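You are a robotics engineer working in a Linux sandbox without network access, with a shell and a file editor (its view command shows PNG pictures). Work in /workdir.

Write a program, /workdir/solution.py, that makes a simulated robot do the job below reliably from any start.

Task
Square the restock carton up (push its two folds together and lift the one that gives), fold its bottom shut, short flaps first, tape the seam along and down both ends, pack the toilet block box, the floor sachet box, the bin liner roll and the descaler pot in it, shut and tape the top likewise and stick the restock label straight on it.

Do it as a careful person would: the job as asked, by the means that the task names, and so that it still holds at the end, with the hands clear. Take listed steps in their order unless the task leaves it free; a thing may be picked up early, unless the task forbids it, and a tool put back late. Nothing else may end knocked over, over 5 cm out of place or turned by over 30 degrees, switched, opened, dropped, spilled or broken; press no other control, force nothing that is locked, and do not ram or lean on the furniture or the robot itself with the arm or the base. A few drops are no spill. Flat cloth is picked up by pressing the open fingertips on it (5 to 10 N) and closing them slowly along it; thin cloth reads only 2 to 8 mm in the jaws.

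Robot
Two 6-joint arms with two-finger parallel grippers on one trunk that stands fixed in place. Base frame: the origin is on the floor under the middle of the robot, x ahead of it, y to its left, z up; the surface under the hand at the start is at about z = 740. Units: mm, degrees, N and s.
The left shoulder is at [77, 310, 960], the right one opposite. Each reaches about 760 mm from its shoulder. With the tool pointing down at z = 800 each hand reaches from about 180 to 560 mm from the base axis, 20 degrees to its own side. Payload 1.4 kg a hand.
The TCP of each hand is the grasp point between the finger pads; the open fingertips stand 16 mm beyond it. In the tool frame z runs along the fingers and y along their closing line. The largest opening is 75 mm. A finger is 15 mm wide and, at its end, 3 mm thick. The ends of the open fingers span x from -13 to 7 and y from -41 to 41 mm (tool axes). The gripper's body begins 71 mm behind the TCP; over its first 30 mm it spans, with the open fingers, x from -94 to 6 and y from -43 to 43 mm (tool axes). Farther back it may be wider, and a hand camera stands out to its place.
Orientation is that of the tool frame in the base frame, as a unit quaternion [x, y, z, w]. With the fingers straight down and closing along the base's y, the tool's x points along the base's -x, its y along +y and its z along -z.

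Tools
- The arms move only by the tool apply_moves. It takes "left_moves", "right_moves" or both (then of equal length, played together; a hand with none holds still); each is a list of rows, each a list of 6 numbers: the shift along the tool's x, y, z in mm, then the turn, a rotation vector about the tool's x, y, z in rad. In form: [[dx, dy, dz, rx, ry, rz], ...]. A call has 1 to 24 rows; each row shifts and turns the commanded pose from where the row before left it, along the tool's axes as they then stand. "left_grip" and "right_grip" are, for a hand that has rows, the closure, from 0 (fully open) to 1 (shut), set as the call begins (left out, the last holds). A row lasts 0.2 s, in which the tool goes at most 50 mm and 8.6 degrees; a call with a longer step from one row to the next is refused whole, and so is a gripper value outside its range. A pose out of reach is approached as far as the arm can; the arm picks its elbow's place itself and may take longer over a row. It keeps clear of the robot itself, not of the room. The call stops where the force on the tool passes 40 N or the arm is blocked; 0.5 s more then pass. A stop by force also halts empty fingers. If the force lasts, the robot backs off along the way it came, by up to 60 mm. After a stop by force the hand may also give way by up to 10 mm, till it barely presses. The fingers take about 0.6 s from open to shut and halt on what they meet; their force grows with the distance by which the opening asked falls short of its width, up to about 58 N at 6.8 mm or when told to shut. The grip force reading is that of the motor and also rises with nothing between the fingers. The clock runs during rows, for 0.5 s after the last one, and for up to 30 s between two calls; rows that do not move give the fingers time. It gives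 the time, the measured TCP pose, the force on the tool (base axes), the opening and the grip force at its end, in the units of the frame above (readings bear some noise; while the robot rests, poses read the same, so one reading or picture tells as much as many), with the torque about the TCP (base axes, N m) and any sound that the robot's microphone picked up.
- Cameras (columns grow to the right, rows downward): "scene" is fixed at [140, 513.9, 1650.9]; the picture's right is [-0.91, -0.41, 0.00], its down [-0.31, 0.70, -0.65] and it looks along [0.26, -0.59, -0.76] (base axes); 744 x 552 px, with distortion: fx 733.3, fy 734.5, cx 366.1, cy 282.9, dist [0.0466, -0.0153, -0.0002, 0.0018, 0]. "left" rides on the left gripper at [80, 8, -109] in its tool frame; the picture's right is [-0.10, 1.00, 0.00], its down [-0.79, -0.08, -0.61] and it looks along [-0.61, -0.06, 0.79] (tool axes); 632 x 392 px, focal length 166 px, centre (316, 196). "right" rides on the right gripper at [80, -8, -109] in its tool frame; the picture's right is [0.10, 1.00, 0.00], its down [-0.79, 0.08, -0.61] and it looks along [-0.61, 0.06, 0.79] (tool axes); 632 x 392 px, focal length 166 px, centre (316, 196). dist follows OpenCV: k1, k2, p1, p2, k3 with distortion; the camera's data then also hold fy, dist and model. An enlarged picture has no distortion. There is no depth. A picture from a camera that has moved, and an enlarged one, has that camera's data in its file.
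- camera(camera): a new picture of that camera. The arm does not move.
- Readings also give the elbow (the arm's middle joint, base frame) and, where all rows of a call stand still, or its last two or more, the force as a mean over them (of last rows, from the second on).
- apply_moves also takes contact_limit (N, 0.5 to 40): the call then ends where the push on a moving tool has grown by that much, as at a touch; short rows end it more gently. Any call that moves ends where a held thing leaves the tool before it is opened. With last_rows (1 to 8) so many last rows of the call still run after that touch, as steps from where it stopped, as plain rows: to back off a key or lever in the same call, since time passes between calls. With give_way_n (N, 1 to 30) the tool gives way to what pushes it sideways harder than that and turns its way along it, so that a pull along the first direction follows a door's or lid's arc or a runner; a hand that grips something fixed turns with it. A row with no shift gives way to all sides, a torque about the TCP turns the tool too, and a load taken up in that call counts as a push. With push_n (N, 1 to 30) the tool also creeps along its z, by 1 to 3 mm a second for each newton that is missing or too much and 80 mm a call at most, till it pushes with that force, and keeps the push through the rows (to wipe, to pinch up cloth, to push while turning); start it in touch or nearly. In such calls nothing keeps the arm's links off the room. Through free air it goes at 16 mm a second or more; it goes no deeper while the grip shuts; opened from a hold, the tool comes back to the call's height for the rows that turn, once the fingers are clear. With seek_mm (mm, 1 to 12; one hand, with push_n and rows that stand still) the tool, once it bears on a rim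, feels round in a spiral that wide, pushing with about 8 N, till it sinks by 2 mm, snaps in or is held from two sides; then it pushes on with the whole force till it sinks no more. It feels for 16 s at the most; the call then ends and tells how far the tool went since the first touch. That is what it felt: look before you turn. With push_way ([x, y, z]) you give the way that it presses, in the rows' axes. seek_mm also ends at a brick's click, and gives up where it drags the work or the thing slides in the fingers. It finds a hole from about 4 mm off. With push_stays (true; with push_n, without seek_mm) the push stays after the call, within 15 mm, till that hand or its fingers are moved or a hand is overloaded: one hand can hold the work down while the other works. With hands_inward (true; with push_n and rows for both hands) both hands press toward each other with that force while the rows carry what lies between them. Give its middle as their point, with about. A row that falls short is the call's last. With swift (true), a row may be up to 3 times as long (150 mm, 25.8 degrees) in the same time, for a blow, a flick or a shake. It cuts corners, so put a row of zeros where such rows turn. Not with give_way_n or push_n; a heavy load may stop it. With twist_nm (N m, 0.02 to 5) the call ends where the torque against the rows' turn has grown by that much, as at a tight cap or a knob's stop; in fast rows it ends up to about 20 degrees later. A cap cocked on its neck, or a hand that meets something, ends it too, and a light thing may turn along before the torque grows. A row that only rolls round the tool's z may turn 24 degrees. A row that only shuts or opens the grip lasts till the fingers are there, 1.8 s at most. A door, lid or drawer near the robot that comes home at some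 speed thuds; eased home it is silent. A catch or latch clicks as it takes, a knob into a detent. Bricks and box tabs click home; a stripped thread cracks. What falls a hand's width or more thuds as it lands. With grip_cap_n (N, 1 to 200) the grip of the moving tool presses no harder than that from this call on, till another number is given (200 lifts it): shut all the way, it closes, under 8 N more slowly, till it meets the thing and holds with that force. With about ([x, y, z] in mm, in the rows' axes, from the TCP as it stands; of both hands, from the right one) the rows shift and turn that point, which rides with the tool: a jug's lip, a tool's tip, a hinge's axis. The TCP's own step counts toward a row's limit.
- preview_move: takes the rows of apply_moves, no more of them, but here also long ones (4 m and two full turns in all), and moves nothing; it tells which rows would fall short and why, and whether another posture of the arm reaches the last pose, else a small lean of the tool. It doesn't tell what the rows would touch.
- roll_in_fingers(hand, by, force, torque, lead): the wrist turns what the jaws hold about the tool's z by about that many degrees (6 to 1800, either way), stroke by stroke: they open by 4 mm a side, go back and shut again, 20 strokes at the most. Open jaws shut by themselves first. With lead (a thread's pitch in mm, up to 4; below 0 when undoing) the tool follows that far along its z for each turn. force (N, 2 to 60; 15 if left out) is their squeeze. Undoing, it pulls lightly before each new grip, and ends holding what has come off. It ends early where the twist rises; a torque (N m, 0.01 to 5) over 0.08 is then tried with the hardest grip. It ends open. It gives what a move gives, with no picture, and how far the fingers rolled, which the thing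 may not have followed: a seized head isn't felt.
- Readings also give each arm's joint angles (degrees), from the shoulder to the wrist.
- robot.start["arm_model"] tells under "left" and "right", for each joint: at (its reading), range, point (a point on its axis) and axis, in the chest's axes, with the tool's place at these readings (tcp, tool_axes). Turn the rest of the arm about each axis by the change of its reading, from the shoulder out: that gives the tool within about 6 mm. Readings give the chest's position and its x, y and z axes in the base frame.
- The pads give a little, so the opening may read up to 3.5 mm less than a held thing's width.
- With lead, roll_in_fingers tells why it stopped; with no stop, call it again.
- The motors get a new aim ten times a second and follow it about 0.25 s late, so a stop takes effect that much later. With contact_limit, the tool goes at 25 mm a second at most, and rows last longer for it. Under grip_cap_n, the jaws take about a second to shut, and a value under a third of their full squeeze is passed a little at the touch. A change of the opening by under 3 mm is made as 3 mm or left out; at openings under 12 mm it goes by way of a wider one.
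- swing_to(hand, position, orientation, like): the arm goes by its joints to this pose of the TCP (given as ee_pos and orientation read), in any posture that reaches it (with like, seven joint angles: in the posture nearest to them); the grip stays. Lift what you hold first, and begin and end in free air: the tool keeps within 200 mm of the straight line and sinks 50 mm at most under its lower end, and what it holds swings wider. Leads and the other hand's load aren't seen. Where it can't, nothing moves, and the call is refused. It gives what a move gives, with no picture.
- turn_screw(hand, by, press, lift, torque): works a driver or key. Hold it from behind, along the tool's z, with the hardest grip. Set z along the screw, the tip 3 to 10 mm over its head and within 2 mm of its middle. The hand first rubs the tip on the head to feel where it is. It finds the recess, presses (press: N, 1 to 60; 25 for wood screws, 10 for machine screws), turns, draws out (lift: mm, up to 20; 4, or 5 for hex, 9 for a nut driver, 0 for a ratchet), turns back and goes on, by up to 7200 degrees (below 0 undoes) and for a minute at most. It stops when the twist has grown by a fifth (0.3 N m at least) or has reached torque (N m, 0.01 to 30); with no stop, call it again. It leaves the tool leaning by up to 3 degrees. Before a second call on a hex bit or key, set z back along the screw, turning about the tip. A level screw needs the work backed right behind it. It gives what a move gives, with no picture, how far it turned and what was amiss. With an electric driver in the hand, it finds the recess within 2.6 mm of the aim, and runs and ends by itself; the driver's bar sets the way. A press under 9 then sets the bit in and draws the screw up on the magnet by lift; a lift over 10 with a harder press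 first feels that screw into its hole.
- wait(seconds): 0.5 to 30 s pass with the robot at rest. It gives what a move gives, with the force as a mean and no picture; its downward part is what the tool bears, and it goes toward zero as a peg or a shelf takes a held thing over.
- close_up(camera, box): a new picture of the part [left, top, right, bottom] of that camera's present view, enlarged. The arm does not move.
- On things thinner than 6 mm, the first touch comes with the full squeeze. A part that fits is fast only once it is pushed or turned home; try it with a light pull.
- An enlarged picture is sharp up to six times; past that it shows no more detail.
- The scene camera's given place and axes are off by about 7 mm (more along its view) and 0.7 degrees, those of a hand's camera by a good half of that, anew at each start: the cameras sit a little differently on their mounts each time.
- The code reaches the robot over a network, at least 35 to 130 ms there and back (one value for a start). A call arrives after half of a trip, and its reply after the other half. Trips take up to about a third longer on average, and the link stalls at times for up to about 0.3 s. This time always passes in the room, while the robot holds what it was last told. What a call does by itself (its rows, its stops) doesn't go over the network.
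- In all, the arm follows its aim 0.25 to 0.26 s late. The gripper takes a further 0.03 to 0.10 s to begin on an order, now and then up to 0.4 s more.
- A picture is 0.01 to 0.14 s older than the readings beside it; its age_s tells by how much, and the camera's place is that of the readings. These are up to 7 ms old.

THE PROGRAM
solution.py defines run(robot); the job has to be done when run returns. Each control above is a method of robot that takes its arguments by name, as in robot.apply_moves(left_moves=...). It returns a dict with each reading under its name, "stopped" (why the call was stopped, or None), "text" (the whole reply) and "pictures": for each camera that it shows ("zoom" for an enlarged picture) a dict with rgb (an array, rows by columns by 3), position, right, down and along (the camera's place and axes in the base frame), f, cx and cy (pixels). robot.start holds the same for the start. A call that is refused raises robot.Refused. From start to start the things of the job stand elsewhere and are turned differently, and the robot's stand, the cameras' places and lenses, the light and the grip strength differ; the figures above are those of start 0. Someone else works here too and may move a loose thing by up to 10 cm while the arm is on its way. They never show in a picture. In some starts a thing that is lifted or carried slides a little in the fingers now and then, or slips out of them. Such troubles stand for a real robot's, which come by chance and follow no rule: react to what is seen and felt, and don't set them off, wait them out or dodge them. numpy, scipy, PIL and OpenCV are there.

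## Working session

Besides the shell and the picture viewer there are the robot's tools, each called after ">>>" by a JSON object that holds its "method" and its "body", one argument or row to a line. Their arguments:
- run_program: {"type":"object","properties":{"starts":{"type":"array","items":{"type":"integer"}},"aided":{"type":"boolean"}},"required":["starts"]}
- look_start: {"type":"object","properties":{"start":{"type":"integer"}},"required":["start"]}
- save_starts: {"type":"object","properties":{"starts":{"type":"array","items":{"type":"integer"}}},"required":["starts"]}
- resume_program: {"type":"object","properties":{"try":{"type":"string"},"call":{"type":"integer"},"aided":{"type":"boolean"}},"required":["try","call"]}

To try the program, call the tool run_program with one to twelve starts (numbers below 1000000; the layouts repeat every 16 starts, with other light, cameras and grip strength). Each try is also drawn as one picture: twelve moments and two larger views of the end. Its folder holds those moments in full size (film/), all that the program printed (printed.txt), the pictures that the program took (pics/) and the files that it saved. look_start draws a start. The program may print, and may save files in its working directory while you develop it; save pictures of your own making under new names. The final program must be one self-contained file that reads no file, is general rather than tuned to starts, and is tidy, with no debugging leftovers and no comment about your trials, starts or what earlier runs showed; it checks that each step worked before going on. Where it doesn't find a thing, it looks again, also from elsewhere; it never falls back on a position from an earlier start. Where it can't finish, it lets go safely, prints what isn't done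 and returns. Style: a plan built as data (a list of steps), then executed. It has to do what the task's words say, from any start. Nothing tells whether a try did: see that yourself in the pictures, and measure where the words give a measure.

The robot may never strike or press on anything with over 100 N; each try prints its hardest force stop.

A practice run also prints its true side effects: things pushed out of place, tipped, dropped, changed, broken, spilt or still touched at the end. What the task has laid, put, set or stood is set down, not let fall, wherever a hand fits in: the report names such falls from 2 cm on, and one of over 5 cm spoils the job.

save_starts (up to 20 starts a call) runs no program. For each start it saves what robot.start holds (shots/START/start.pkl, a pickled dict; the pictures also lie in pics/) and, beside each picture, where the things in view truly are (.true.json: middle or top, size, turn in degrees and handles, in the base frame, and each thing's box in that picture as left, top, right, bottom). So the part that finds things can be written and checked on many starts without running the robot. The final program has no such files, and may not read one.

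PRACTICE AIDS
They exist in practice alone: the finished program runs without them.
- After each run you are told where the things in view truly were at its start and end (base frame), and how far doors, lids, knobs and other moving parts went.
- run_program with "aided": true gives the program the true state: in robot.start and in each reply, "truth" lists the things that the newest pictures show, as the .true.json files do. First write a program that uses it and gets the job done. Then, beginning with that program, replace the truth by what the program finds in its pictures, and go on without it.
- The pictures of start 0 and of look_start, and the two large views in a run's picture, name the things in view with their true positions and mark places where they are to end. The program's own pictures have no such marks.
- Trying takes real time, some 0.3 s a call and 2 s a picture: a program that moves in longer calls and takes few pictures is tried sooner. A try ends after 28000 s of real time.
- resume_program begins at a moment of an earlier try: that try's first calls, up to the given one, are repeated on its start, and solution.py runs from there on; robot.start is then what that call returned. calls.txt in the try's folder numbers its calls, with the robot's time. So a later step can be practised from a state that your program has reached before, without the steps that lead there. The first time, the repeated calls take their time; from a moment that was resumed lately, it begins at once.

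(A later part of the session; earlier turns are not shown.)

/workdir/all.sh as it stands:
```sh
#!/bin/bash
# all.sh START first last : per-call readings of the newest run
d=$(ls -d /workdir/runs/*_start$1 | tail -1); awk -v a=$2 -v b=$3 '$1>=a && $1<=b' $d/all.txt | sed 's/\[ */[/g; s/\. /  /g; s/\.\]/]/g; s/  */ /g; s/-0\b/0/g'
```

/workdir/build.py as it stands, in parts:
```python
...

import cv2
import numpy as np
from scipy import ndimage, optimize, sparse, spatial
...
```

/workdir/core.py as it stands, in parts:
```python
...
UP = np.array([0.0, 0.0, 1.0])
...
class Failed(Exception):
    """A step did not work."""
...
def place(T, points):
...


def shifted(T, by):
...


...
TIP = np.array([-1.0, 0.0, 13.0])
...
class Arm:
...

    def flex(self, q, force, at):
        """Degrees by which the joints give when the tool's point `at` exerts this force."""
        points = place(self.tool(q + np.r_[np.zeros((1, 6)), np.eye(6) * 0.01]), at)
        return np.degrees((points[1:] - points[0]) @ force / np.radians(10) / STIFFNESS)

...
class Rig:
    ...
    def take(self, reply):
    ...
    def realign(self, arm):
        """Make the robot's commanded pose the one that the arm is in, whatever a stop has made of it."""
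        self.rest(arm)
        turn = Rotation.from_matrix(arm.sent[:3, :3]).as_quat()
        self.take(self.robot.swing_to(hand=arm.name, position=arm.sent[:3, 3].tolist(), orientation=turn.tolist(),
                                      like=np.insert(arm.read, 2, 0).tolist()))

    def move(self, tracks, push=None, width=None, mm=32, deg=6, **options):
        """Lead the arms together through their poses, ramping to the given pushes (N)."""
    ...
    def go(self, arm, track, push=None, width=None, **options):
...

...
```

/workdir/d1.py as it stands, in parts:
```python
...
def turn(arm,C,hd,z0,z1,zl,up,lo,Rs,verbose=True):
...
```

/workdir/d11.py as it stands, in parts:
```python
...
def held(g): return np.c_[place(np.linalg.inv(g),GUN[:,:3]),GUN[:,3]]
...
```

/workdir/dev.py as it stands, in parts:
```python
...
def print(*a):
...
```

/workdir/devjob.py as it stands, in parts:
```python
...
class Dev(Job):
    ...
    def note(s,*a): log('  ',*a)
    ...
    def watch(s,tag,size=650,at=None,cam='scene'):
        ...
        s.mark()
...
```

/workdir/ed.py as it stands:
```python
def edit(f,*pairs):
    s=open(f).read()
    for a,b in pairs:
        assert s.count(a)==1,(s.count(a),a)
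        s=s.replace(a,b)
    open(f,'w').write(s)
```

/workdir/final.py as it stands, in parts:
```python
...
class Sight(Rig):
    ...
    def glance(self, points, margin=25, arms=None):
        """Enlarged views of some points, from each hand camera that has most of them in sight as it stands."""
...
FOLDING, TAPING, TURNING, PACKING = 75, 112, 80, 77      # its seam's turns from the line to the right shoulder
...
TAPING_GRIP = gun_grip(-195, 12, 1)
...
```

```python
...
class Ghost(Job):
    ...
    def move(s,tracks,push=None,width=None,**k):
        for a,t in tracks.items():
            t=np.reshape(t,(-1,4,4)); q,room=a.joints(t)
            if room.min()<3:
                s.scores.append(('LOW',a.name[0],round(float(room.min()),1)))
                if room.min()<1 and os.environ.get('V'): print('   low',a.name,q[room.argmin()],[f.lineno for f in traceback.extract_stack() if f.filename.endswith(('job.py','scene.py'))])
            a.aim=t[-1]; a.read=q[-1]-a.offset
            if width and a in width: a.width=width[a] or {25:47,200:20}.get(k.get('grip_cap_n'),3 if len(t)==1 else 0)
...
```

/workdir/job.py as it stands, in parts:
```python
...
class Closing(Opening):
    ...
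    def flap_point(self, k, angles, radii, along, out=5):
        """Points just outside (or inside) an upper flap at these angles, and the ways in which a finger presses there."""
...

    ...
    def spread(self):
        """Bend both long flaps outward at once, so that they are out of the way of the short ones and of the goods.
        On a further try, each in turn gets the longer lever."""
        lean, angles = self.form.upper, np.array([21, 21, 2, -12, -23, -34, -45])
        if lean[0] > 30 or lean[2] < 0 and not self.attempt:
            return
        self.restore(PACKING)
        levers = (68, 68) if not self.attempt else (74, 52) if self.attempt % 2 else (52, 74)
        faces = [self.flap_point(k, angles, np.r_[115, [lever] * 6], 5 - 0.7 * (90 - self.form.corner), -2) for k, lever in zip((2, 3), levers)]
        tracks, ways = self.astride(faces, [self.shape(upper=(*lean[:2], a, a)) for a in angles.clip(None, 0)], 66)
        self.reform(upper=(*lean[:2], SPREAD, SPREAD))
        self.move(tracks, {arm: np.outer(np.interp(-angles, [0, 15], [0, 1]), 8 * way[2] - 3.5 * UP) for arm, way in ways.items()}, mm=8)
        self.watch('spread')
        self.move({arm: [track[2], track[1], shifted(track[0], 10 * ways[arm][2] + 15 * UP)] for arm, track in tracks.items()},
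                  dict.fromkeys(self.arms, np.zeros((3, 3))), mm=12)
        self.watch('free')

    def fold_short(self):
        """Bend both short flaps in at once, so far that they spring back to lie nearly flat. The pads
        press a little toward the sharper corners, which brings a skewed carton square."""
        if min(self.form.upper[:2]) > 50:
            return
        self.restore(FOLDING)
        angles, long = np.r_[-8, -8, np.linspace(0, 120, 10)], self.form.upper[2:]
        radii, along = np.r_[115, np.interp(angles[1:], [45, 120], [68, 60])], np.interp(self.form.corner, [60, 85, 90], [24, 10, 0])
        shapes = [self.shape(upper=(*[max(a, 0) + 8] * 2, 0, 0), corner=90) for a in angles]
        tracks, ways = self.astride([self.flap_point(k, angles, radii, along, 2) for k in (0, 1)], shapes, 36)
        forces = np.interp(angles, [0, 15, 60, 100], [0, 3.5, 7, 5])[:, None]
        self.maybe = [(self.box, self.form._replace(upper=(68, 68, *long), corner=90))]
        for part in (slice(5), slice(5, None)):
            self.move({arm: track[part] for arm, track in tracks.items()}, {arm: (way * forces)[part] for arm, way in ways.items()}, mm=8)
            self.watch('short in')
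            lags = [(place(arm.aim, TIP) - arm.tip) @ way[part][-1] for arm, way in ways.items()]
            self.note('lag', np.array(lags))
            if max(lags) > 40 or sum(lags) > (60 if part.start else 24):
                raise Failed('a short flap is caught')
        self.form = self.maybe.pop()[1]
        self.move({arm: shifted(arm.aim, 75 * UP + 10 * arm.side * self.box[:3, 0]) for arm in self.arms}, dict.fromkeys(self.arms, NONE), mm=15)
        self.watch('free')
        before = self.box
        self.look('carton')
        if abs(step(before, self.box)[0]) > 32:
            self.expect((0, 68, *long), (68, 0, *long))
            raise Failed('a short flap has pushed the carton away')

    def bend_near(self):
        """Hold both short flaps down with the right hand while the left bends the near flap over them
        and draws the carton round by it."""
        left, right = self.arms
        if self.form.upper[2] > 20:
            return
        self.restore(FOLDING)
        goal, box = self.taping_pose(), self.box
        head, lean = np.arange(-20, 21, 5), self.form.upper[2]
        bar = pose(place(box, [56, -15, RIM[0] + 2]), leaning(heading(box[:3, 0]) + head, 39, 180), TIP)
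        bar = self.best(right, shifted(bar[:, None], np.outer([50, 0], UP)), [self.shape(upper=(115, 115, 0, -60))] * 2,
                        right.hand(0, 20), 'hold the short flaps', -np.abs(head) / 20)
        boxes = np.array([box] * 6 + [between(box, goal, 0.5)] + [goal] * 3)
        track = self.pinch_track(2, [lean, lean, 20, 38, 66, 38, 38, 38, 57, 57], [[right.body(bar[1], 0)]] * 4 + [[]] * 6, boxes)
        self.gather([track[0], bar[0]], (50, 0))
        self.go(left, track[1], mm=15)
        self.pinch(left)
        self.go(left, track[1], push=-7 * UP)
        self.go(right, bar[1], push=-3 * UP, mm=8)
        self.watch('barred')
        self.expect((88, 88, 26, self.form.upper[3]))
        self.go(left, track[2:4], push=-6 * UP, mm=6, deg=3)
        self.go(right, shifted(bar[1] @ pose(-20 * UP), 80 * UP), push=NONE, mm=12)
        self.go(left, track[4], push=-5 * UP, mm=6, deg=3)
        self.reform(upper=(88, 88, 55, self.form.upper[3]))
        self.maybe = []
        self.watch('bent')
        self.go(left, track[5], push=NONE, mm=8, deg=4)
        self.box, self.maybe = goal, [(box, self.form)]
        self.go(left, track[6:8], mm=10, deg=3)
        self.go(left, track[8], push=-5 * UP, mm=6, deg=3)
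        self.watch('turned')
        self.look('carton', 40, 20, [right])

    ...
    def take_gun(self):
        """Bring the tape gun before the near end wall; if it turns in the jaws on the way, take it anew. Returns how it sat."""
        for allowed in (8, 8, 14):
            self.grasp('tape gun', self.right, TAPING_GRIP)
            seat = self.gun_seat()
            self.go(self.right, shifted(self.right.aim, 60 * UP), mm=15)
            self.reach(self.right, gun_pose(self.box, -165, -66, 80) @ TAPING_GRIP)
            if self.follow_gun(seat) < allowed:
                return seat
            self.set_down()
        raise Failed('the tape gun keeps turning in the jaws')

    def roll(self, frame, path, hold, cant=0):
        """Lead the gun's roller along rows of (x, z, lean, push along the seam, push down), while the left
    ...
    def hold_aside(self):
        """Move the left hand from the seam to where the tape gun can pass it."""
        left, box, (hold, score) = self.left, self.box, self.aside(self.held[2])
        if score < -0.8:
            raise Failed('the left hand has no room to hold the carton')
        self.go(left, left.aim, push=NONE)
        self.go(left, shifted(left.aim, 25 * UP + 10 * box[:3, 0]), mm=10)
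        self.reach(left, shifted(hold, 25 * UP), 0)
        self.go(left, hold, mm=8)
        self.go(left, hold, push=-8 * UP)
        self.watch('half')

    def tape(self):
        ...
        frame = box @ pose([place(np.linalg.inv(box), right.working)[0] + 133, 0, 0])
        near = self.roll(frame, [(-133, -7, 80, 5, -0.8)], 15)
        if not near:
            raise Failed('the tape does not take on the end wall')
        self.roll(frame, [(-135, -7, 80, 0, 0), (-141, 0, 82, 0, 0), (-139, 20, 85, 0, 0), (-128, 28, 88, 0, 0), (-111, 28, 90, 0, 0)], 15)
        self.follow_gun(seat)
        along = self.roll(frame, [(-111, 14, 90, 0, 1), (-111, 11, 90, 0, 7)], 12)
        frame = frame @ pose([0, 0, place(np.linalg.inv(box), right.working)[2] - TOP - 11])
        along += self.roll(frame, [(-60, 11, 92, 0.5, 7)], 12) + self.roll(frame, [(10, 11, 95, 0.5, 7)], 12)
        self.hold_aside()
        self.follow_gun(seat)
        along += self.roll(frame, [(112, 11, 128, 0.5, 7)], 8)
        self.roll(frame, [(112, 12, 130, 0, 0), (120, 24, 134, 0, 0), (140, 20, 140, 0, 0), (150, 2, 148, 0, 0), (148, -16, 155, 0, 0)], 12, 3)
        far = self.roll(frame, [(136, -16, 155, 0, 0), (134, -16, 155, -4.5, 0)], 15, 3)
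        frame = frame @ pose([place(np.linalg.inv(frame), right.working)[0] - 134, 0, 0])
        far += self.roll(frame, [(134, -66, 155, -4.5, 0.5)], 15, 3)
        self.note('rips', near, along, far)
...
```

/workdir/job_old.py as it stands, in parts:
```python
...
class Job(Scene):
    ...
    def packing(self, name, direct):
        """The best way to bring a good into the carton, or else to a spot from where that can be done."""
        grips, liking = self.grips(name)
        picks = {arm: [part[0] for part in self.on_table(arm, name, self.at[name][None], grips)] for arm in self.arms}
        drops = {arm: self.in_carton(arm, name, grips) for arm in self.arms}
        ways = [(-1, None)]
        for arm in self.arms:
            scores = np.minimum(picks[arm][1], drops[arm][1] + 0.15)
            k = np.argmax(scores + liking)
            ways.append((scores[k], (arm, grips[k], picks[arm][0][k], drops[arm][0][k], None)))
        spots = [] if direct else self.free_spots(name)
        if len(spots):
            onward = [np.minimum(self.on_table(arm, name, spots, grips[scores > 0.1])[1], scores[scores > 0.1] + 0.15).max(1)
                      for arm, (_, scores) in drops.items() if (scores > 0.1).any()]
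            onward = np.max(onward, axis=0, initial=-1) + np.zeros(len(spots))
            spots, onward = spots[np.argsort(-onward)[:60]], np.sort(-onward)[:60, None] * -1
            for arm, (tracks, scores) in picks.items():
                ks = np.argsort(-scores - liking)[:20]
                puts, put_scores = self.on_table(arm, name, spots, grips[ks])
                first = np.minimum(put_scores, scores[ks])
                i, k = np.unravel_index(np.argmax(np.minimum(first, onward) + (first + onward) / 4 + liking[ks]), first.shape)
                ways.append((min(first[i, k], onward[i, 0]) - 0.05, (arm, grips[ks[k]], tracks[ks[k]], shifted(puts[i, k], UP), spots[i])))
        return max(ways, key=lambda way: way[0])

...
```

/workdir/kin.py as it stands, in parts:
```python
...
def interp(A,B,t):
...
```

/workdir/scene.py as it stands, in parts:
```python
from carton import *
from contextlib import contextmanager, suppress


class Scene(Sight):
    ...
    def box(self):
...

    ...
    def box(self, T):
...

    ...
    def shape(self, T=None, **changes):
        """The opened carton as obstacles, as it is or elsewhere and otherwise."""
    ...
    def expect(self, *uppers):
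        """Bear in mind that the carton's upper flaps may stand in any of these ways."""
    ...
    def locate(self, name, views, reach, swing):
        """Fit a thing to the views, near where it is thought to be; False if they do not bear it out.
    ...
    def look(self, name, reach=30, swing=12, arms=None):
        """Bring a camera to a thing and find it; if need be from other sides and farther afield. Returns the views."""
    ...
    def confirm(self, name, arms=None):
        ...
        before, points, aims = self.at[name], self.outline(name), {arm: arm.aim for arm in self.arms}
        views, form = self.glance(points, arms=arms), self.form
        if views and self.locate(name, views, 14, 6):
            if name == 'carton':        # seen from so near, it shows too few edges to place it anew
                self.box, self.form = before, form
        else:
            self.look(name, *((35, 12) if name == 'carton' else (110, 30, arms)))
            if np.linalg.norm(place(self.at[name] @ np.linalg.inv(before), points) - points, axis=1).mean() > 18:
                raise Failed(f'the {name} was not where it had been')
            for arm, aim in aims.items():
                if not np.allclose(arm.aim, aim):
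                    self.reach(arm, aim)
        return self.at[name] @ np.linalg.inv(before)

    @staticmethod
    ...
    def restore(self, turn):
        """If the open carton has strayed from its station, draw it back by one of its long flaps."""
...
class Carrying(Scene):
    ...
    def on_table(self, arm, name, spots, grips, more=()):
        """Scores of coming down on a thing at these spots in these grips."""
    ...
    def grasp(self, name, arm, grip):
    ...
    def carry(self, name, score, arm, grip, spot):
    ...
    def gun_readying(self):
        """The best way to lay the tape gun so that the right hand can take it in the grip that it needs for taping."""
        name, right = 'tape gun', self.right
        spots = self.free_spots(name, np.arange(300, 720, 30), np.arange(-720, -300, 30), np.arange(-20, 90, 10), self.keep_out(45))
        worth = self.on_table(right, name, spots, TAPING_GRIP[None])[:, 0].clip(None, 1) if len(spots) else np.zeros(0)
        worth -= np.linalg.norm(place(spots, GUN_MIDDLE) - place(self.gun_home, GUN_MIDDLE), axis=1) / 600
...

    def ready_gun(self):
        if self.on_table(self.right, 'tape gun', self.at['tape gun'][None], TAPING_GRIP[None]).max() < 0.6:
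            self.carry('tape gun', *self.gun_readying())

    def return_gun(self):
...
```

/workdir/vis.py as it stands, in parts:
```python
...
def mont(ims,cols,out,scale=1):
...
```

```bash
cd /workdir && cat > e1.py <<'EOF'
from ed import edit
edit('job.py',
('''        """Bend both long flaps outward at once, so that they are out of the way of the short ones and of the goods.
        On a further try, each in turn gets the longer lever."""
        lean, angles = self.form.upper, np.array([21, 21, 2, -12, -23, -34, -45])
        if lean[0] > 30 or lean[2] < 0 and not self.attempt:
            return
        self.restore(PACKING)
        levers = (68, 68) if not self.attempt else (74, 52) if self.attempt % 2 else (52, 74)
        faces = [self.flap_point(k, angles, np.r_[115, [lever] * 6], 5 - 0.7 * (90 - self.form.corner), -2) for k, lever in zip((2, 3), levers)]
''','''        """Bend both long flaps outward at once, so that they are out of the way of the short ones and of the goods.
        A hand that lags behind pulls harder, one that runs ahead eases off."""
        lean, angles = self.form.upper, np.array([21, 21, 2, -12, -23, -33, -42])
        if lean[2] > 20 or lean[2] < 0 and not self.attempt:
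            return
        self.restore(PACKING)
        faces = [self.flap_point(k, angles, np.r_[115, [66] * 6], 5 - 0.7 * (90 - self.form.corner), -2) for k in (2, 3)]
'''),
('''        self.move(tracks, {arm: np.outer(np.interp(-angles, [0, 15], [0, 1]), 8 * way[2] - 3.5 * UP) for arm, way in ways.items()}, mm=8)
        self.watch('spread')
''','''        self.move({arm: track[:3] for arm, track in tracks.items()}, mm=8)
        more = dict.fromkeys(self.arms, 0)
        for k, pull, down in ((3, 3, 1.5), (4, 4, 2.5), (5, 5, 3.5), (6, 6, 3.5), (6, 6, 3.5)):
            self.move({arm: track[k] for arm, track in tracks.items()},
                      {arm: (pull + more[arm]) * way[2] - down * UP for arm, way in ways.items()}, mm=8)
            more = {arm: np.clip(more[arm] + 0.11 * arm.lag(way[2]), -2, 4) for arm, way in ways.items()}
            self.note('lags', np.array([arm.lag(way[2]) for arm, way in ways.items()]), np.array(list(more.values())))
        self.watch('spread')
'''),
('''                  dict.fromkeys(self.arms, np.zeros((3, 3))), mm=12)
        self.watch('free')

''','''                  dict.fromkeys(self.arms, np.zeros((3, 3))), mm=12)
        self.watch('free')
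        self.look('carton', 50, 15)

'''),
('''        if min(self.form.upper[:2]) > 50:
            return
''','''        if self.form.upper[2] > 20:
            return
'''),
('''        shapes = [self.shape(upper=(*[max(a, 0) + 8] * 2, 0, 0), corner=90) for a in angles]
''','''        spread = [flap for lean in (-12, -24) for flap in self.shape(upper=(0, 0, lean, lean), corner=90)[7::3]]
        shapes = [self.shape(upper=(*[max(a, 0) + 8] * 2, 0, 0), corner=90) + spread for a in angles]
'''),
('''        self.maybe = [(self.box, self.form._replace(upper=(68, 68, *long), corner=90))]
''','''        self.maybe = [(self.box, self.form._replace(upper=(*pair, *long), corner=90)) for pair in ((20, 68), (68, 20), (68, 68))]
'''),
('''            lags = [(place(arm.aim, TIP) - arm.tip) @ way[part][-1] for arm, way in ways.items()]
''','''            lags = [arm.lag(way[part][-1]) for arm, way in ways.items()]
'''),
('''                raise Failed('a short flap is caught')
        self.form = self.maybe.pop()[1]
''','''                raise Failed('a short flap is caught')
            if sum(lags) < -15 and not part.start and not self.attempt:
                raise Failed('a finger has missed its short flap')
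        self.form, self.maybe = self.maybe[-1][1], []
'''),
('''        self.watch('barred')
        self.expect((88, 88, 26, self.form.upper[3]))
        self.go(left, track[2:4], push=-6 * UP, mm=6, deg=3)
''','''        self.watch('barred')
        self.note('bar miss', right.miss)
        self.expect((20, 68, *self.form.upper[2:]), (68, 20, *self.form.upper[2:]))
        if right.miss > 13 + 3 * self.attempt:
            raise Failed('the short flaps do not go down')
        self.go(left, track[2:4], push=-6 * UP, mm=6, deg=3)
        self.note('bend miss', left.miss)
        if left.miss > 30:
            raise Failed('a short flap stands in the way of the near one')
        self.expect((88, 88, 26, self.form.upper[3]))
'''),
('''        for allowed in (8, 8, 14):
            self.grasp('tape gun', self.right, TAPING_GRIP)
''','''        spots = []
        for allowed in (8, 8, 14):
            self.grasp('tape gun', self.right, TAPING_GRIP)
            spots.append(self.held[3])
            self.held = *self.held[:3], spots[0]
'''),
('''        self.go(left, shifted(left.aim, 25 * UP + 10 * box[:3, 0]), mm=10)
''','''        with suppress(Failed):      # the other arm may be too near for the whole step
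            self.go(left, shifted(left.aim, np.outer([8, 22], UP) + np.outer([8, 28], box[:3, 0])), mm=10)
'''),
('''self.roll(frame, [(10, 11, 95, 0.5, 7)], 12)''','''self.roll(frame, [(2, 11, 95, 0.5, 7)], 12)'''),
)
edit('core.py',
('import cv2\n','from contextlib import contextmanager, suppress\nimport cv2\n'),
('''    def flex(self, q, force, at):''','''    def lag(self, way):
        """How far the fingertip is behind its aim, along this way."""
        return (place(self.aim, TIP) - self.tip) @ way

    def flex(self, q, force, at):'''),
('''        self.take(self.robot.swing_to(hand=arm.name, position=arm.sent[:3, 3].tolist(), orientation=turn.tolist(),
                                      like=np.insert(arm.read, 2, 0).tolist()))''',
'''        with suppress(self.robot.Refused):
            self.take(self.robot.swing_to(hand=arm.name, position=arm.sent[:3, 3].tolist(), orientation=turn.tolist(),
                                          like=np.insert(arm.read, 2, 0).tolist()))'''))
edit('scene.py',
('from contextlib import contextmanager, suppress\n',''),
('''        views, form = self.glance(points, arms=arms), self.form
        if views and self.locate(name, views, 14, 6):
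            if name == 'carton':        # seen from so near, it shows too few edges to place it anew
                self.box, self.form = before, form
        else:
            self.look(name, *((35, 12) if name == 'carton' else (110, 30, arms)))
            if np.linalg.norm(place(self.at[name] @ np.linalg.inv(before), points) - points, axis=1).mean() > 18:
''','''        views, form = self.glance(points, arms=arms), self.form

        def moved():
            return np.linalg.norm(place(self.at[name] @ np.linalg.inv(before), points) - points, axis=1).mean()

        there = views and self.locate(name, views, 14, 6)
        if name == 'carton':        # seen from so near, it shows too few edges to place it anew
            self.note('moved', moved())
            there, self.box, self.form = there and moved() < 16, before, form
        if not there:
            self.look(name, *((50, 15) if name == 'carton' else (110, 30, arms)))
            if moved() > 18:
'''),
('''TAPING_GRIP[None])[:, 0].clip(None, 1) if''','''TAPING_GRIP[None])[:, 0].clip(None, 1.5) if'''),
('''        if self.on_table(self.right, 'tape gun', self.at['tape gun'][None], TAPING_GRIP[None]).max() < 0.6:
            self.carry('tape gun', *self.gun_readying())
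''','''        ease = self.on_table(self.right, 'tape gun', self.at['tape gun'][None], TAPING_GRIP[None]).max()
        if ease < 0.6:
            way = self.gun_readying()
            if way[0] > ease or ease < -0.5:
                self.carry('tape gun', *way)
'''))
EOF
python3 e1.py && grep -n "Refused" g6.py ghost*.py 2>/dev/null | head; cat g6.py | head -60; cat build.py
```

```text
from ghost import *
import time
LOUD=('make','square','lay the tape','pack','turn the','peel','lay the label','press','lay the carton','put')
def short(L,only=None):
    g=Ghost(L); o=[]; t0=time.time()
    for k,(name,f,args,_) in enumerate(PLAN):
        if not k: continue
        g.scores=[]; e=''
        try: f(g,*args)
        except Failed as x: e=' FAILED '+str(x)+str([f.lineno for f in traceback.extract_tb(x.__traceback__)])
        loud=name.startswith(LOUD)
        s=[x for x in g.scores if x[0]!='LOW' and (loud or x[2]<.4)]; lo=[x[2] for x in g.scores if x[0]=='LOW']
        if s or e or lo: o.append(f'[{k}] '+' '.join(f'{x[0][:4]}:{x[1]}{x[2]}' for x in s)+(f' LOW{min(lo)}' if lo else '')+e)
        if e or k==only: break
    print(L,g.station,*o,f'{time.time()-t0:.0f}s',flush=True)
if __name__=='__main__':
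    for L in map(int,sys.argv[2:]): short(L,int(sys.argv[1]))
import re,sys
HEAD='''"""Squares up a flat carton, closes and tapes its bottom, packs it, closes and tapes its top and labels it.

The hand cameras first calibrate the arms and find the things. PLAN, at the end, lists the steps. Each step
plans its moves from what was last seen, and checks by feel, sound or sight that it has worked; after a
failure the robot lets go, looks again and takes the plan up where it has to. Units: mm, degrees, N.
"""
from contextlib import contextmanager, suppress
from functools import cached_property
from itertools import islice
from typing import Callable, NamedTuple

import cv2
import numpy as np
from scipy import ndimage, optimize, sparse, spatial
from scipy.spatial.transform import Rotation
'''
DEV=re.compile(r'^\s*(if k % 2: )?(self\.(note|watch|roller|sighted|trouble)|job\.(begin|trouble))\(')
TITLES={'scene':'the things on the table','job':'the steps of the job'}
out=HEAD
for f in ('core','sight','carton','scene','job'):
    lines=[l for l in open(f+'.py').read().split('\n') if not DEV.match(l) and not re.match(r'(from \S+ )?import ',l)]
    body='\n'.join(lines).strip('\n')
    if f in TITLES: body='# '+'-'*64+' '+TITLES[f]+'\n\n'+body
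    out+=('\n' if f=='core' else '\n\n')+body+'\n'
out=re.sub(r'(# -{20,}.*)\n+',r'\1\n\n',out)
if 'optimize.' not in out: out=out.replace('optimize, ','')
compile(out,'final','exec')
open('final.py','w').write(out)
import ast
tree=ast.parse(out)
for fn in ast.walk(tree):
    if isinstance(fn,ast.FunctionDef):
        st={n.id for n in ast.walk(fn) if isinstance(n,ast.Name) and isinstance(n.ctx,ast.Store)}|{a.arg for a in fn.args.args}
        ld={n.id for n in ast.walk(fn) if isinstance(n,ast.Name) and isinstance(n.ctx,ast.Load)}
        if st-ld-{'_','self'}: print('unused in',fn.name,st-ld-{'_','self'})
        if len(re.findall(r'\b'+fn.name+r'\b',out))<2: print('never called',fn.name)
for n in tree.body:
    if isinstance(n,ast.Assign):
        for t in ast.walk(n):
            if isinstance(t,ast.Name) and isinstance(t.ctx,ast.Store) and t.id.isupper() and len(re.findall(r'\b'+t.id+r'\b',out))<2: print('unused const',t.id)
print(len(out.split('\n')),'lines',len(out),'chars; longest',max(map(len,out.split('\n'))),'over 140:',sum(len(l)>140 for l in out.split('\n')))
```

```bash
cd /workdir && python3 - <<'EOF'
import re,glob
# how far near-view carton fits were off the truth, and bar/bend misses in earlier runs
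import numpy as np
for run in ('074','075'):
  for d in sorted(glob.glob(f'runs/{run}_start*')):
    L=open(d+'/log.txt').read().split('\n')
    out=[]
    for l in L:
        if l.startswith('#####'): k=l.split()[1]
        m=re.match(r'\s+see \d+ carton (\d) .*ERR \[(.*?)\] (\S+)',l)
        if m:
            e=np.array(m.group(2).split(),float); 
            if np.hypot(*e[:2])+2*abs(float(m.group(3)))>14: out.append(f'{k}:{np.hypot(*e[:2]):.0f}/{abs(float(m.group(3))):.0f}')
    print(d[5:],' '.join(out)[:200])
EOF
grep -n "##### 29" -A22 runs/075_start65/log.txt | cut -c1-260 | head -50
```

```text
074_start49 12:23/11 12:18/5 12:43/0 13:47/1 13:44/1 13:44/1 13:61/2 13:47/1 13:51/1 13:46/1 13:46/0 13:40/1 13:47/1 13:37/8 13:43/1 13:52/1 13:51/1 13:61/9 13:49/0 13:48/2 13:30/1 13:45/4 13:54/0 13:42/3 13:40/3
074_start50 2:17/0
074_start52 8:31/19 8:53/7 8:18/1 8:180/17 8:44/1 8:16/3 8:15/6 8:9/5
074_start53 5:16/1 14:7/4 18:11/2
074_start54 
074_start55 5:9/5 5:9/4
074_start57 5:14/3 15:6/4 15:6/4
074_start58 5:6/4
074_start59 5:15/5 12:160/40 12:65/10 12:41/4 12:40/5 13:18/0 13:22/0 13:39/6 13:8/4 13:43/7 13:12/4 13:9/5
074_start61 2:22/1 6:24/13 6:21/15 6:30/16 6:24/16 6:42/4 6:27/1 7:14/2 7:44/1 7:21/0 7:22/1 7:24/1 7:24/1 7:36/20 7:28/5 7:18/1 7:14/2 7:21/1 7:18/70
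074_start62 5:22/6 14:8/6
074_start63 5:11/9 14:17/6
075_start64 3:14/4 6:106/29 6:44/6 6:8/6 5:7/5 5:3/8 8:27/2 8:24/1 8:30/2
075_start65 6:12/3 14:19/8 15:52/21 17:19/2
075_start67 5:6/11
075_start68 5:10/6 13:11/3 17:9/4
075_start69 5:9/6 7:40/25 7:29/20 7:22/69 7:11/90 7:81/26 7:32/21 7:45/2 7:10/90 7:79/26 7:43/1 7:29/72 7:49/88 8:52/0 8:63/1 8:25/74 8:12/85 8:20/8 8:16/0 8:22/70 8:44/89
075_start70 12:10/4
075_start72 5:16/9 6:12/2 6:36/7 7:24/6 7:33/2 7:17/4 7:17/3 7:16/4 7:15/4 7:13/3 7:16/4 7:12/15 7:36/9 7:28/7 7:28/7
075_start74 3:18/7 3:6/7 5:11/10 6:53/0 6:6/4 6:4/6 5:5/5
075_start75 5:9/8 14:35/3 17:11/3 21:21/2
075_start76 2:15/0 5:13/8 14:13/2
075_start77 5:11/6 14:12/4 15:106/14 15:33/10
075_start79 
368:##### 29 peel the label off t 1465.9 call 695 cpu 232 real 2977 MB 291 3097
369-   label right score 0.87 [ 0.   0.9 -0.4]
370-  see 64 label 1 [750.  92. 815.] -67 [78. 51.] ERR [ 2. -1.  0.] -0.3
371-  >> 702 1478.0 ['stopped in row 1 (right hand): the force on the tool passed its limit at 40 N (the readings are from after the stop); the commanded pose is now the measured one']
372-PRINT Could not peel the label off: the robot stopped: stopped in row 1 (right hand): the force on the tool passed its limit at 40 N (the readings are from after the stop); the commanded pose is now the measured one.
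373-!!!!! TROUBLE Failed('the robot stopped: stopped in row 1 (right hand): the force on the tool passed its limit at 40 N (the readings are from after the stop); the commanded pose is now the measured one') [811, 690, 423, 36, 403]
374-trouble #703 t1478 | l [303. 450. 990.] err [0. 0. 0.] F[-0. -0. -0.] w0 | r [713.  77. 827.] err [0. 0. 0.] F[-1. -0.  0.] w0
375-      [ 485. -112.  792.] hd 137 z [  0.  -0. 100.] fB90 fT90 lB90 lT90 lW91 rT90 rW91
376-  see 65 carton 1 [ 482. -113.  793.] 137 [69. 33.] ERR [-2. -0.  1.] -0.1
377:##### 29 peel the label off t 1497.7 call 714 cpu 233 real 3014 MB 291 3098
378-   label right score 0.87 [ 0.   0.9 -0.4]
379-  see 66 label 1 [754.  93. 815.] -67 [76. 52.] ERR [ 4. -1.  0.] 0.2
380-  >> 721 1509.9 ['stopped in row 1 (right hand): the force on the tool passed its limit at 40 N (the readings are from after the stop); the commanded pose is now the measured one']
381-PRINT Could not peel the label off: the robot stopped: stopped in row 1 (right hand): the force on the tool passed its limit at 40 N (the readings are from after the stop); the commanded pose is now the measured one.
382-!!!!! TROUBLE Failed('the robot stopped: stopped in row 1 (right hand): the force on the tool passed its limit at 40 N (the readings are from after the stop); the commanded pose is now the measured one') [811, 690, 423, 36, 403]
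383-trouble #722 t1510 | l [303. 450. 990.] err [0. 0. 0.] F[-0.  0. -1.] w20 | r [716.  79. 828.] err [0. 0. 0.] F[-2. -1.  1.] w0
384-      [ 485. -112.  792.] hd 137 z [ -0.  -1. 100.] bT90 fB90 fT90 lB90 lT90 lW91 rW91
385-  see 67 carton 1 [ 482. -112.  793.] 137 [71. 32.] ERR [-2.  0.  1.] 0.1
386:##### 29 peel the label off t 1530.0 call 733 cpu 235 real 3056 MB 291 3247
387-   label right score 0.87 [ 0.   0.9 -0.4]
388-  see 68 label 1 [756.  94. 815.] -67 [77. 50.] ERR [ 4. -1.  0.] 0.4
389-  >> 740 1542.5 ['stopped in row 1 (right hand): the force on the tool passed its limit at 40 N (the readings are from after the stop); the commanded pose is now the measured one']
390-PRINT Could not peel the label off: the robot stopped: stopped in row 1 (right hand): the force on the tool passed its limit at 40 N (the readings are from after the stop); the commanded pose is now the measured one.
391-!!!!! TROUBLE Failed('the robot stopped: stopped in row 1 (right hand): the force on the tool passed its limit at 40 N (the readings are from after the stop); the commanded pose is now the measured one') [811, 690, 423, 36, 403]
392-trouble #741 t1542 | l [303. 449. 991.] err [0. 0. 0.] F[0. 1. 0.] w40 | r [719.  79. 830.] err [0. 0. 0.] F[-0.  1. -0.] w0
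393-      [ 485. -112.  792.] hd 137 z [ -0.  -1. 100.] bT90 fB90 fT90 lB90 lT90 lW91 rW91
394-  see 69 carton 1 [ 482. -112.  793.] 137 [71. 33.] ERR [-2.  0.  1.] 0.0
395:##### 29 peel the label off t 1562.2 call 752 cpu 236 real 3090 MB 291 3236
396-   label right score 0.87 [ 0.   0.9 -0.4]
397-  see 70 label 1 [757.  94. 815.] -66 [72. 47.] ERR [ 3. -2.  0.] 0.6
398-pinched #759 t1574 | l [302. 449. 991.] err [-0. -0.  0.] F[ 0. -1. -1.] w60 | r [721.  78. 826.] err [ 1.  2. 13.] F[-6. -4.  2.] w0
399-      [ 484. -112.  792.] hd 137 z [  0.   0. 100.] bB90 bT90 fB90 fT90 lB90 lT90 lW91 ('resto', [757.0, 97.0, 822.0], -67.0, 0)
400-peeled #761 t1578 | l [302. 449. 991.] err [-0. -0.  0.] F[ 0. -0.  0.] w60 | r [716.  77. 900.] err [ -0.  -0. -10.] F[-4. -2. -2.] w0
401-      [ 484. -112.  792.] hd 137 z [  0.   0. 100.] bB90 bT90 fB90 fT90 lB90 lT90 lW91 ('resto', [745.0, 89.0, 869.0], -67.0, 37)
402-   left behind 0.0
403-##### 30 lay the label on the carton t 1577.8 call 762 cpu 237 real 3111 MB 291 3245
404-over #766 t1586 | l [302. 449. 991.] err [-0. -0.  0.] F[-1. -0.  0.] w60 | r [ 461. -137.  939.] err [-0. -2. -1.] F[-2. -1.  0.] w0
405-      [ 484. -113.  792.] hd 137 z [  1.   0. 100.] bB90 bT90 bW89 fT90 lB90 lT90 lW91 rT90 rW91 ('resto', [483.0, -112.0, 911.0], -44.0, 36)
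406-laid #769 t1591 | l [302. 449. 991.] err [-0. -0.  0.] F[0. 0. 0.] w60 | r [ 443. -154.  854.] err [0. 1. 5.] F[-0.  1.  7.] w0
407-      [ 485. -112.  792.] hd 138 z [  1.   0. 100.] bB90 bT90 bW89 fT90 lB90 lT90 lW91 rT90 rW91 ('resto', [471.0, -120.0, 852.0], -43.0, 1)
408-   dab left score 1.91 [ 0.2 -0.3 -0.9]
409-opened #776 t1604 | l [ 491. -101.  851.] err [-2. -1.  2.] F[0. 2. 9.] w0 | r [ 443. -154.  855.] err [-0.  1.  6.] F[1. 1. 4.] w12
410-      [ 485. -112.  792.] hd 137 z [  0.  -0. 100.] bB90 bT90 bW89 fB90 fT90 lB90 lT90 lW91 rT90 ('resto', [470.0, -121.0, 849.0], -43.0, 0)
411-let go #778 t1607 | l [ 491. -101.  851.] err [-2. -1.  2.] F[ 1.  1. 10.] w0 | r [ 405. -196.  871.] err [-1.  0. -0.] F[ 3.  1. -4.] w12
412-      [ 485. -112.  792.] hd 137 z [  0.  -0. 100.] bB90 bT90 bW89 fB90 fT90 lB90 lT90 lW91 rT90 ('resto', [470.0, -121.0, 846.0], -43.0, 0)
413-##### 31 press the label down t 1608.9 call 779 cpu 237 real 3173 MB 291 3404
414-  see 71 carton 1 [ 483. -113.  793.] 137 [59. 28.] ERR [-2. -1.  1.] -0.4
415-   dab left score 1.81 [ 0.1 -0.6 -0.8]
416-   dab right score 2.0 [ 0.  0. -1.]
417-dabbed #807 t1662 | l [301. 450. 988.] err [-3. -2.  0.] F[2. 1. 0.] w0 | r [ 492. -140.  870.] err [ 2. -1. -1.] F[-2. -1. -2.] w0
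```

```bash
cd /workdir && sed -n 688,691p job_v9.py; ./all.sh 65 697 703 | cut -d'|' -f1,3; ./all.sh 65 754 761 | cut -d'|' -f1,3; for d in runs/075_start*; do grep -A5 "##### 29" $d/log.txt | grep -E "label (right|left)|^pinched" | cut -c1-200 | tr '\n' ' '; echo; done; python3 - <<'EOF'
from vis import mont
import cv2,glob
fs=sorted(glob.glob('runs/075_start65/w/0703*')+glob.glob('runs/075_start65/w/0759*')+glob.glob('runs/075_start65/w/0761*')+glob.glob('runs/075_start65/w/0722*'))
print(fs)
mont([cv2.imread(f)[...,::-1] for f in fs],2,'v/a.png',1.0)
EOF
```

```text
        self.go(arm, pick, mm=10)
        self.settle(arm, place(pick, TIP))
        self.go(arm, arm.aim, width=0)
        self.watch('pinched', 300, pick[:3, 3], arm.name)
697 1472.9 | r [664 55 835] e[-1 -2 1] P[0 0 0] F[0 1 2] w26 q[29 61 81 -30 96 92]
699 1475.4 | r [711 74 819] e[1 -1 4] P[0 0 0] F[-12 -6 4] w26 q[29 75 57 -20 96 92]
700 1476.2 | r [711 75 817] e[2 -1 6] P[0 0 0] F[-3 -1 2] w26 q[29 75 57 -21 96 92]
701 1477.1 | r [709 75 813] e[1 -1 4] P[0 0 0] F[2 1 2] w26 q[29 76 58 -22 96 92]
702 1478.0 | r [713 77 827] e[0 0 0] P[0 0 0] F[-1 0 0] w0 q[29 75 58 -24 96 93]
754 1569.3 | r [672 59 835] e[-1 0 2] P[0 0 0] F[1 2 3] w26 q[29 63 78 -29 95 92]
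756 1571.7 | r [714 78 817] e[-3 1 2] P[0 0 0] F[-14 -7 5] w26 q[29 77 54 -19 95 92]
757 1572.5 | r [717 77 814] e[-2 1 2] P[0 0 0] F[-13 -6 5] w26 q[28 78 52 -18 95 92]
758 1573.5 | r [721 78 826] e[1 2 13] P[0 0 0] F[-6 -4 2] w0 q[28 78 52 -19 94 92]
760 1577.8 | r [716 77 900] e[0 0 -10] P[0 0 0] F[-4 -2 -2] w0 q[28 67 52 -6 94 92]

   label right score 0.87 [ 0.   0.9 -0.4]    label right score 0.87 [ 0.   0.9 -0.4]    label right score 0.87 [ 0.   0.9 -0.4]    label right score 0.87 [ 0.   0.9 -0.4] pinched #759 t1574 | l [302. 449. 991.] err [-0. -0.  0.] F[ 0. -1. -1.] w60 | r [721.  78. 826.] err [ 1.  2. 13.] F[-6. -4.  2.] w0 
   label left score 0.8 [ 0.   0.9 -0.4] pinched #598 t1195 | l [572. 238. 823.] err [ 4. -2. 12.] F[-4.  0.  4.] w0 | r [ 304. -454.  990.] err [-0. -3.  3.] F[ 2. -0.  0.] w0 
   label left score 0.79 [ 0.   1.  -0.3] pinched #827 t1690 | l [620. 110. 822.] err [2. 2. 5.] F[ 1. -2.  0.] w0 | r [ 303. -451.  987.] err [-1.  0. -1.] F[ 3. -0.  2.] w0 

   label left score 0.85 [ 0.   0.9 -0.4] pinched #657 t1308 | l [684. 143. 824.] err [ 6. -2. 14.] F[ 1. -2.  1.] w0 | r [ 303. -449.  986.] err [-1.  3. -2.] F[ 2. -2.  1.] w0 


   label right score 0.33 [ 0.   0.8 -0.6] pinched #712 t1411 | l [303. 450. 989.] err [-1. -1.  1.] F[ 1. -1. -1.] w0 | r [714.  20. 833.] err [ 5.  2. 19.] F[-5. -3.  4.] w0 
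   label right score 0.79 [ 0.   0.8 -0.6] pinched #637 t1271 | l [307. 451. 989.] err [ 3. -1.  2.] F[ 1.  1. -2.] w0 | r [607.  21. 838.] err [ 9.  6. 21.] F[6. 4. 0.] w0 

   label right score 0.79 [ 0.   0.8 -0.6] pinched #587 t1220 | l [306. 451. 988.] err [ 2. -0.  1.] F[ 1. -0. -0.] w0 | r [598.  93. 833.] err [ 5.  1. 20.] F[-3. -2.  4.] w0 
['runs/075_start65/w/0703 trouble.png', 'runs/075_start65/w/0722 trouble.png', 'runs/075_start65/w/0759 pinched.png', 'runs/075_start65/w/0761 peeled.png']
```

View /workdir/v/a.png

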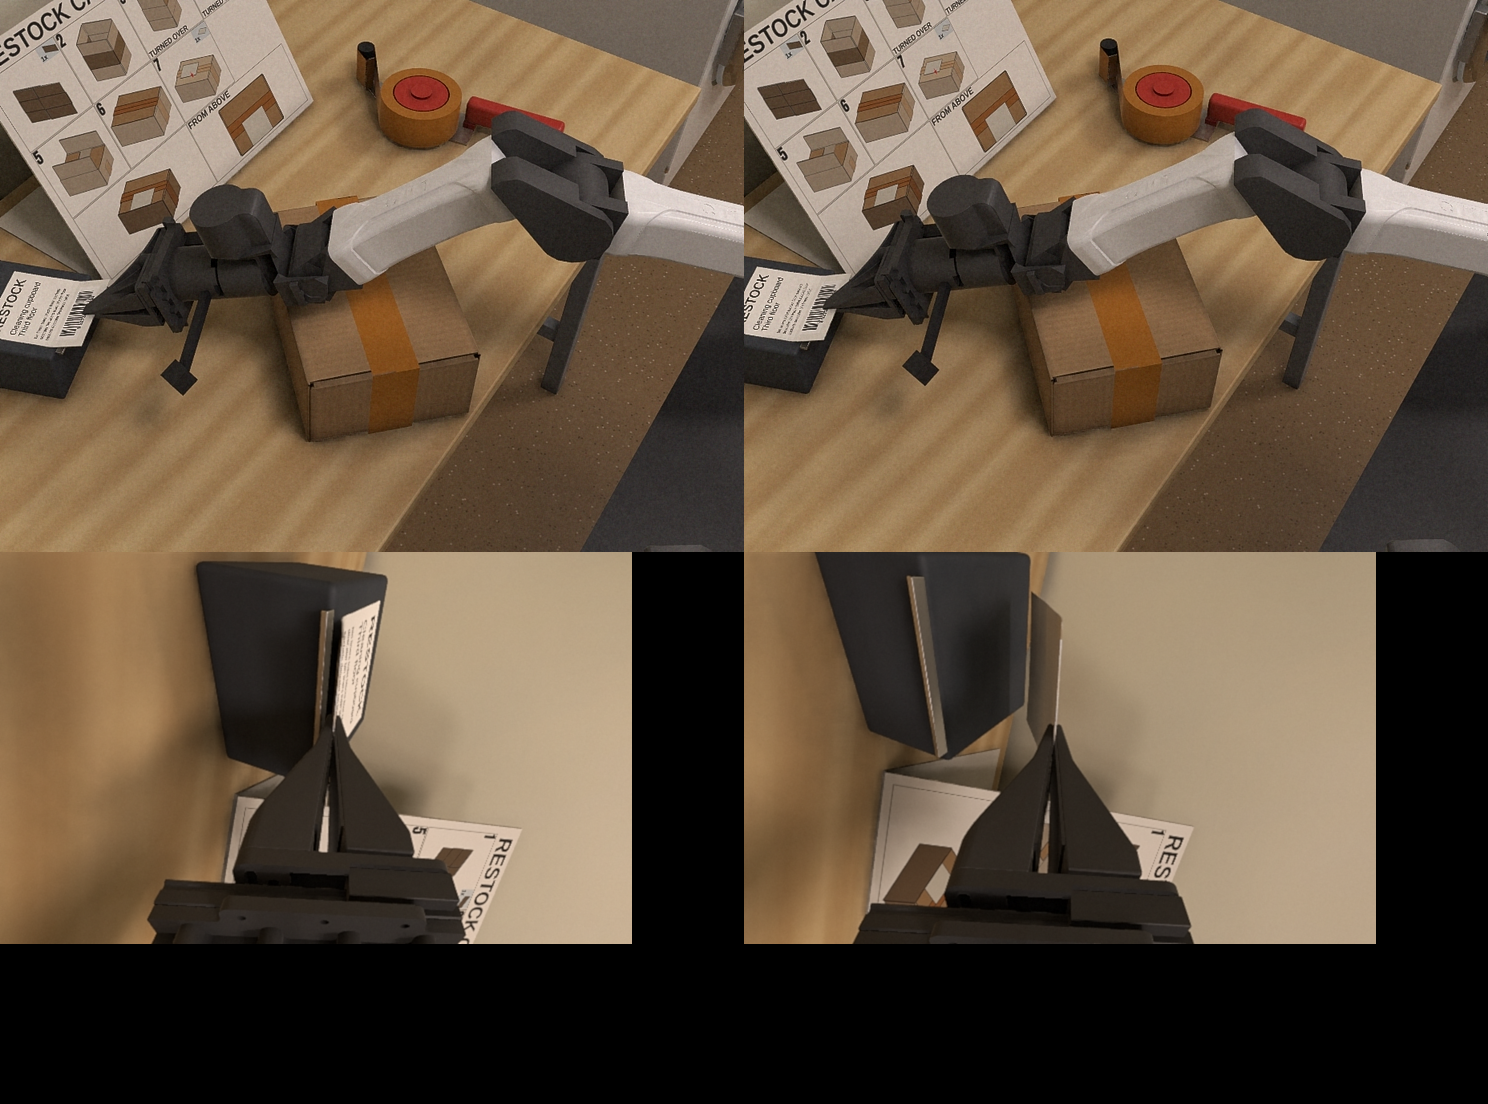

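```bash
cd /workdir && python3 - <<'EOF'
from ed import edit
edit('job.py',
('''        self.go(arm, arm.aim, width=0)
        self.watch('pinched', 300, pick[:3, 3], arm.name)
        self.go(arm, shifted(pick, 95 * UP), mm=6)
''','''        with suppress(Failed):      # the label's end swings up between the pads, which can jolt the hand to a stop
            self.go(arm, shifted(arm.aim, 7 * UP), width=0)
        self.go(arm, arm.aim, width=0)
        self.watch('pinched', 300, pick[:3, 3], arm.name)
        self.go(arm, shifted(pick, 95 * UP), mm=6)
'''))
EOF
awk '/##### 12/,/##### 13/' runs/075_start77/log.txt | cut -c1-230 | grep -v "^PRINT" | head -70
```

```text
##### 12 lay the carton on its side t 590.9 call 284 cpu 131 real 1558 MB 280 1825
   shove both score 0.35 [ 0.6 -0.6 -0.5] [ 0.1  0.9 -0.5]
clamped 252 #293 t611 | l [354. -59. 887.] err [-1.  0.  1.] F[-1. -1. -4.] w0 | r [ 521. -246.  878.] err [ 0. -1. -8.] F[12. -8. -2.] w0
      [ 468. -118.  876.] hd 136 z [  -0.   -0. -100.] bB90 fB90 fT-5 lB90 lT0 lW88 rB90 rT0 rW88
clamped 251 #296 t615 | l [379. -30. 887.] err [-2. -1.  1.] F[-7.  8.  1.] w0 | r [ 478. -261.  882.] err [ 1. -1. -4.] F[ 8. -8. -1.] w0
      [ 488. -115.  876.] hd 116 z [  -0.    0. -100.] bB90 fB90 fT-5 lB90 lT0 lW88 rB90 rT0 rW88
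!!!!! TROUBLE Failed('the carton has slipped from between the hands') [811, 314, 59, 31]
trouble #298 t616 | l [400. -30. 901.] err [  1. -12.  15.] F[-3.  2.  2.] w0 | r [ 447. -252.  882.] err [-7. 10. -4.] F[ 5. -3. -2.] w0
      [ 497. -124.  876.] hd 115 z [  -0.    0. -100.] bB90 fB90 fT-5 lB90 lT0 lW88 rB90 rT0 rW88
  see 27 carton 1 [ 494. -125.  876.] 115 [73. 33.] ERR [-4.  4. -0.] -0.2
##### 12 lay the carton on its side t 638.8 call 309 cpu 134 real 1635 MB 280 1712
   shove both score 0.95 [ 0.3 -0.8 -0.5] [ 0.1  0.9 -0.5]
clamped 250 #317 t658 | l [399. -27. 882.] err [-0.  0. -4.] F[-1.  4. -2.] w0 | r [ 495. -258.  883.] err [ 1.  1. -3.] F[ 11. -12.  -2.] w0
      [ 493. -120.  876.] hd 114 z [  -0.    0. -100.] bB89 fB90 fT-5 lB90 lT0 lW88 rB90 rT0 rW88
clamped 250 #320 t660 | l [396. -21. 884.] err [-3. -1. -2.] F[ 1.  5. -2.] w0 | r [ 468. -261.  884.] err [ 1.  0. -2.] F[  9. -11.  -2.] w0
      [ 490. -118.  876.] hd 111 z [  -0.    0. -100.] bB89 fB90 fT-5 lB90 lT0 lW88 rB90 rT0 rW88
  see 28 carton 2 [ 491. -120.  876.] 107 [61. 40.] ERR [ 1. -1. -0.] -0.0
   turn the carton left score 1.06 room 24.0 z [ 0.8 -0.6 -0.3]
   [ 0.  -0.6  0.8] 56.0
   turn the carton right score 0.49 room 7.0 z [ 0.5  0.9 -0.1]
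   [-0.1  0.7  0.7] 56.0
  >> 335 695.5 ['stopped in row 5 (left hand): the arm was blocked (hand on something outside); the commanded pose is now the measured one']
!!!!! TROUBLE Failed('the robot stopped: stopped in row 5 (left hand): the arm was blocked (hand on something outside); the commanded pose is now the measured one') [811, 333, 27, 36, 403]
trouble #336 t696 | l [389. -42. 906.] err [0. 0. 0.] F[-0.  1.  0.] w74 | r [ 445. -234.  898.] err [0. 0. 0.] F[-1.  2. -0.] w74
      [ 485. -119.  876.] hd 104 z [  -0.    0. -100.] bB89 fB90 fT-6 lB90 lT0 lW88 rB90 rT0 rW88
  see 29 carton 1 [ 481. -117.  876.] 104 [66. 31.] ERR [-4.  3. -0.] -0.3
##### 12 lay the carton on its side t 719.2 call 348 cpu 139 real 1749 MB 280 1855
   turn the carton left score 1.05 room 22.0 z [ 0.8 -0.6 -0.3]
   [ 0.  -0.7  0.7] 56.0
   turn the carton right score 0.53 room 11.0 z [ 0.7  0.7 -0.1]
   [0.1 0.8 0.6] 56.0
  >> 356 744.5 ['stopped in row 5 (left hand): the arm was blocked (hand on something outside); the commanded pose is now the measured one']
!!!!! TROUBLE Failed('the robot stopped: stopped in row 5 (left hand): the arm was blocked (hand on something outside); the commanded pose is now the measured one') [811, 333, 27, 36, 403]
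trouble #357 t744 | l [387. -35. 909.] err [0. 0. 0.] F[-1.  0. -0.] w74 | r [ 436. -225.  907.] err [0. 0. 0.] F[ 0. -1. -0.] w74
      [ 487. -113.  876.] hd 103 z [  -0.    0. -100.] bB89 fB90 fT-6 lB90 lT0 lW88 rB90 rT0 rW88
  see 30 carton 1 [ 481. -111.  876.] 102 [66. 32.] ERR [-4.  2. -0.] -0.6
##### 12 lay the carton on its side t 768.2 call 369 cpu 142 real 1824 MB 280 1909
   turn the carton left score 1.04 room 21.0 z [ 0.8 -0.6 -0.3]
   [-0.1 -0.7  0.7] 56.0
   turn the carton right score 0.62 room 9.0 z [ 0.7  0.7 -0.1]
   [0.1 0.8 0.6] 56.0
clamped 239 #379 t795 | l [389. -35. 917.] err [ 4. -0.  7.] F[-4. 13. -3.] w74 | r [ 426. -214.  903.] err [-6.  3. -7.] F[  4. -10.  -6.] w75
      [ 490. -110.  897.] hd 101 z [-22.   1. -98.] bB89 fB90 fT-6 lB90 lT0 lW88 rB90 rT0 rW88
clamped 239 #382 t799 | l [409. -32. 974.] err [7. 0. 0.] F[-4.  9. -2.] w74 | r [ 438. -213.  961.] err [-8.  3. -8.] F[-6. -8. -4.] w75
      [ 455. -116.  883.] hd 99 z [-98. -15. -12.] bB89 fB90 fT-6 lB90 lT0 lW88 rB90 rT0 rW88
clamped 239 #385 t802 | l [415. -31. 942.] err [9. 1. 2.] F[-2.  8.  3.] w74 | r [ 441. -212.  929.] err [-9.  3. -6.] F[ 0. -9. -1.] w75
      [ 444. -117.  845.] hd 98 z [-99. -14.   7.] bB89 fB90 fT-6 lB90 lT0 lW88 rB90 rT0 rW88
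set down #388 t806 | l [447. -15. 941.] err [ 0.  1. -3.] F[-1. -1. -3.] w74 | r [ 484. -235.  940.] err [ 1. -0. -4.] F[-1.  1. -2.] w74
      [ 486. -125.  829.] hd 98 z [-99. -14.   0.] bB89 fB90 fT-6 lB90 lT0 lW88 rB90 rT0 rW88
  see 31 carton 2 [ 484. -127.  825.] 98 [67. 39.] ERR [-2. -2. -4.] -0.4
##### 13 stand it on its bottom t 810.0 call 392 cpu 147 real 1898 MB 280 2071
```

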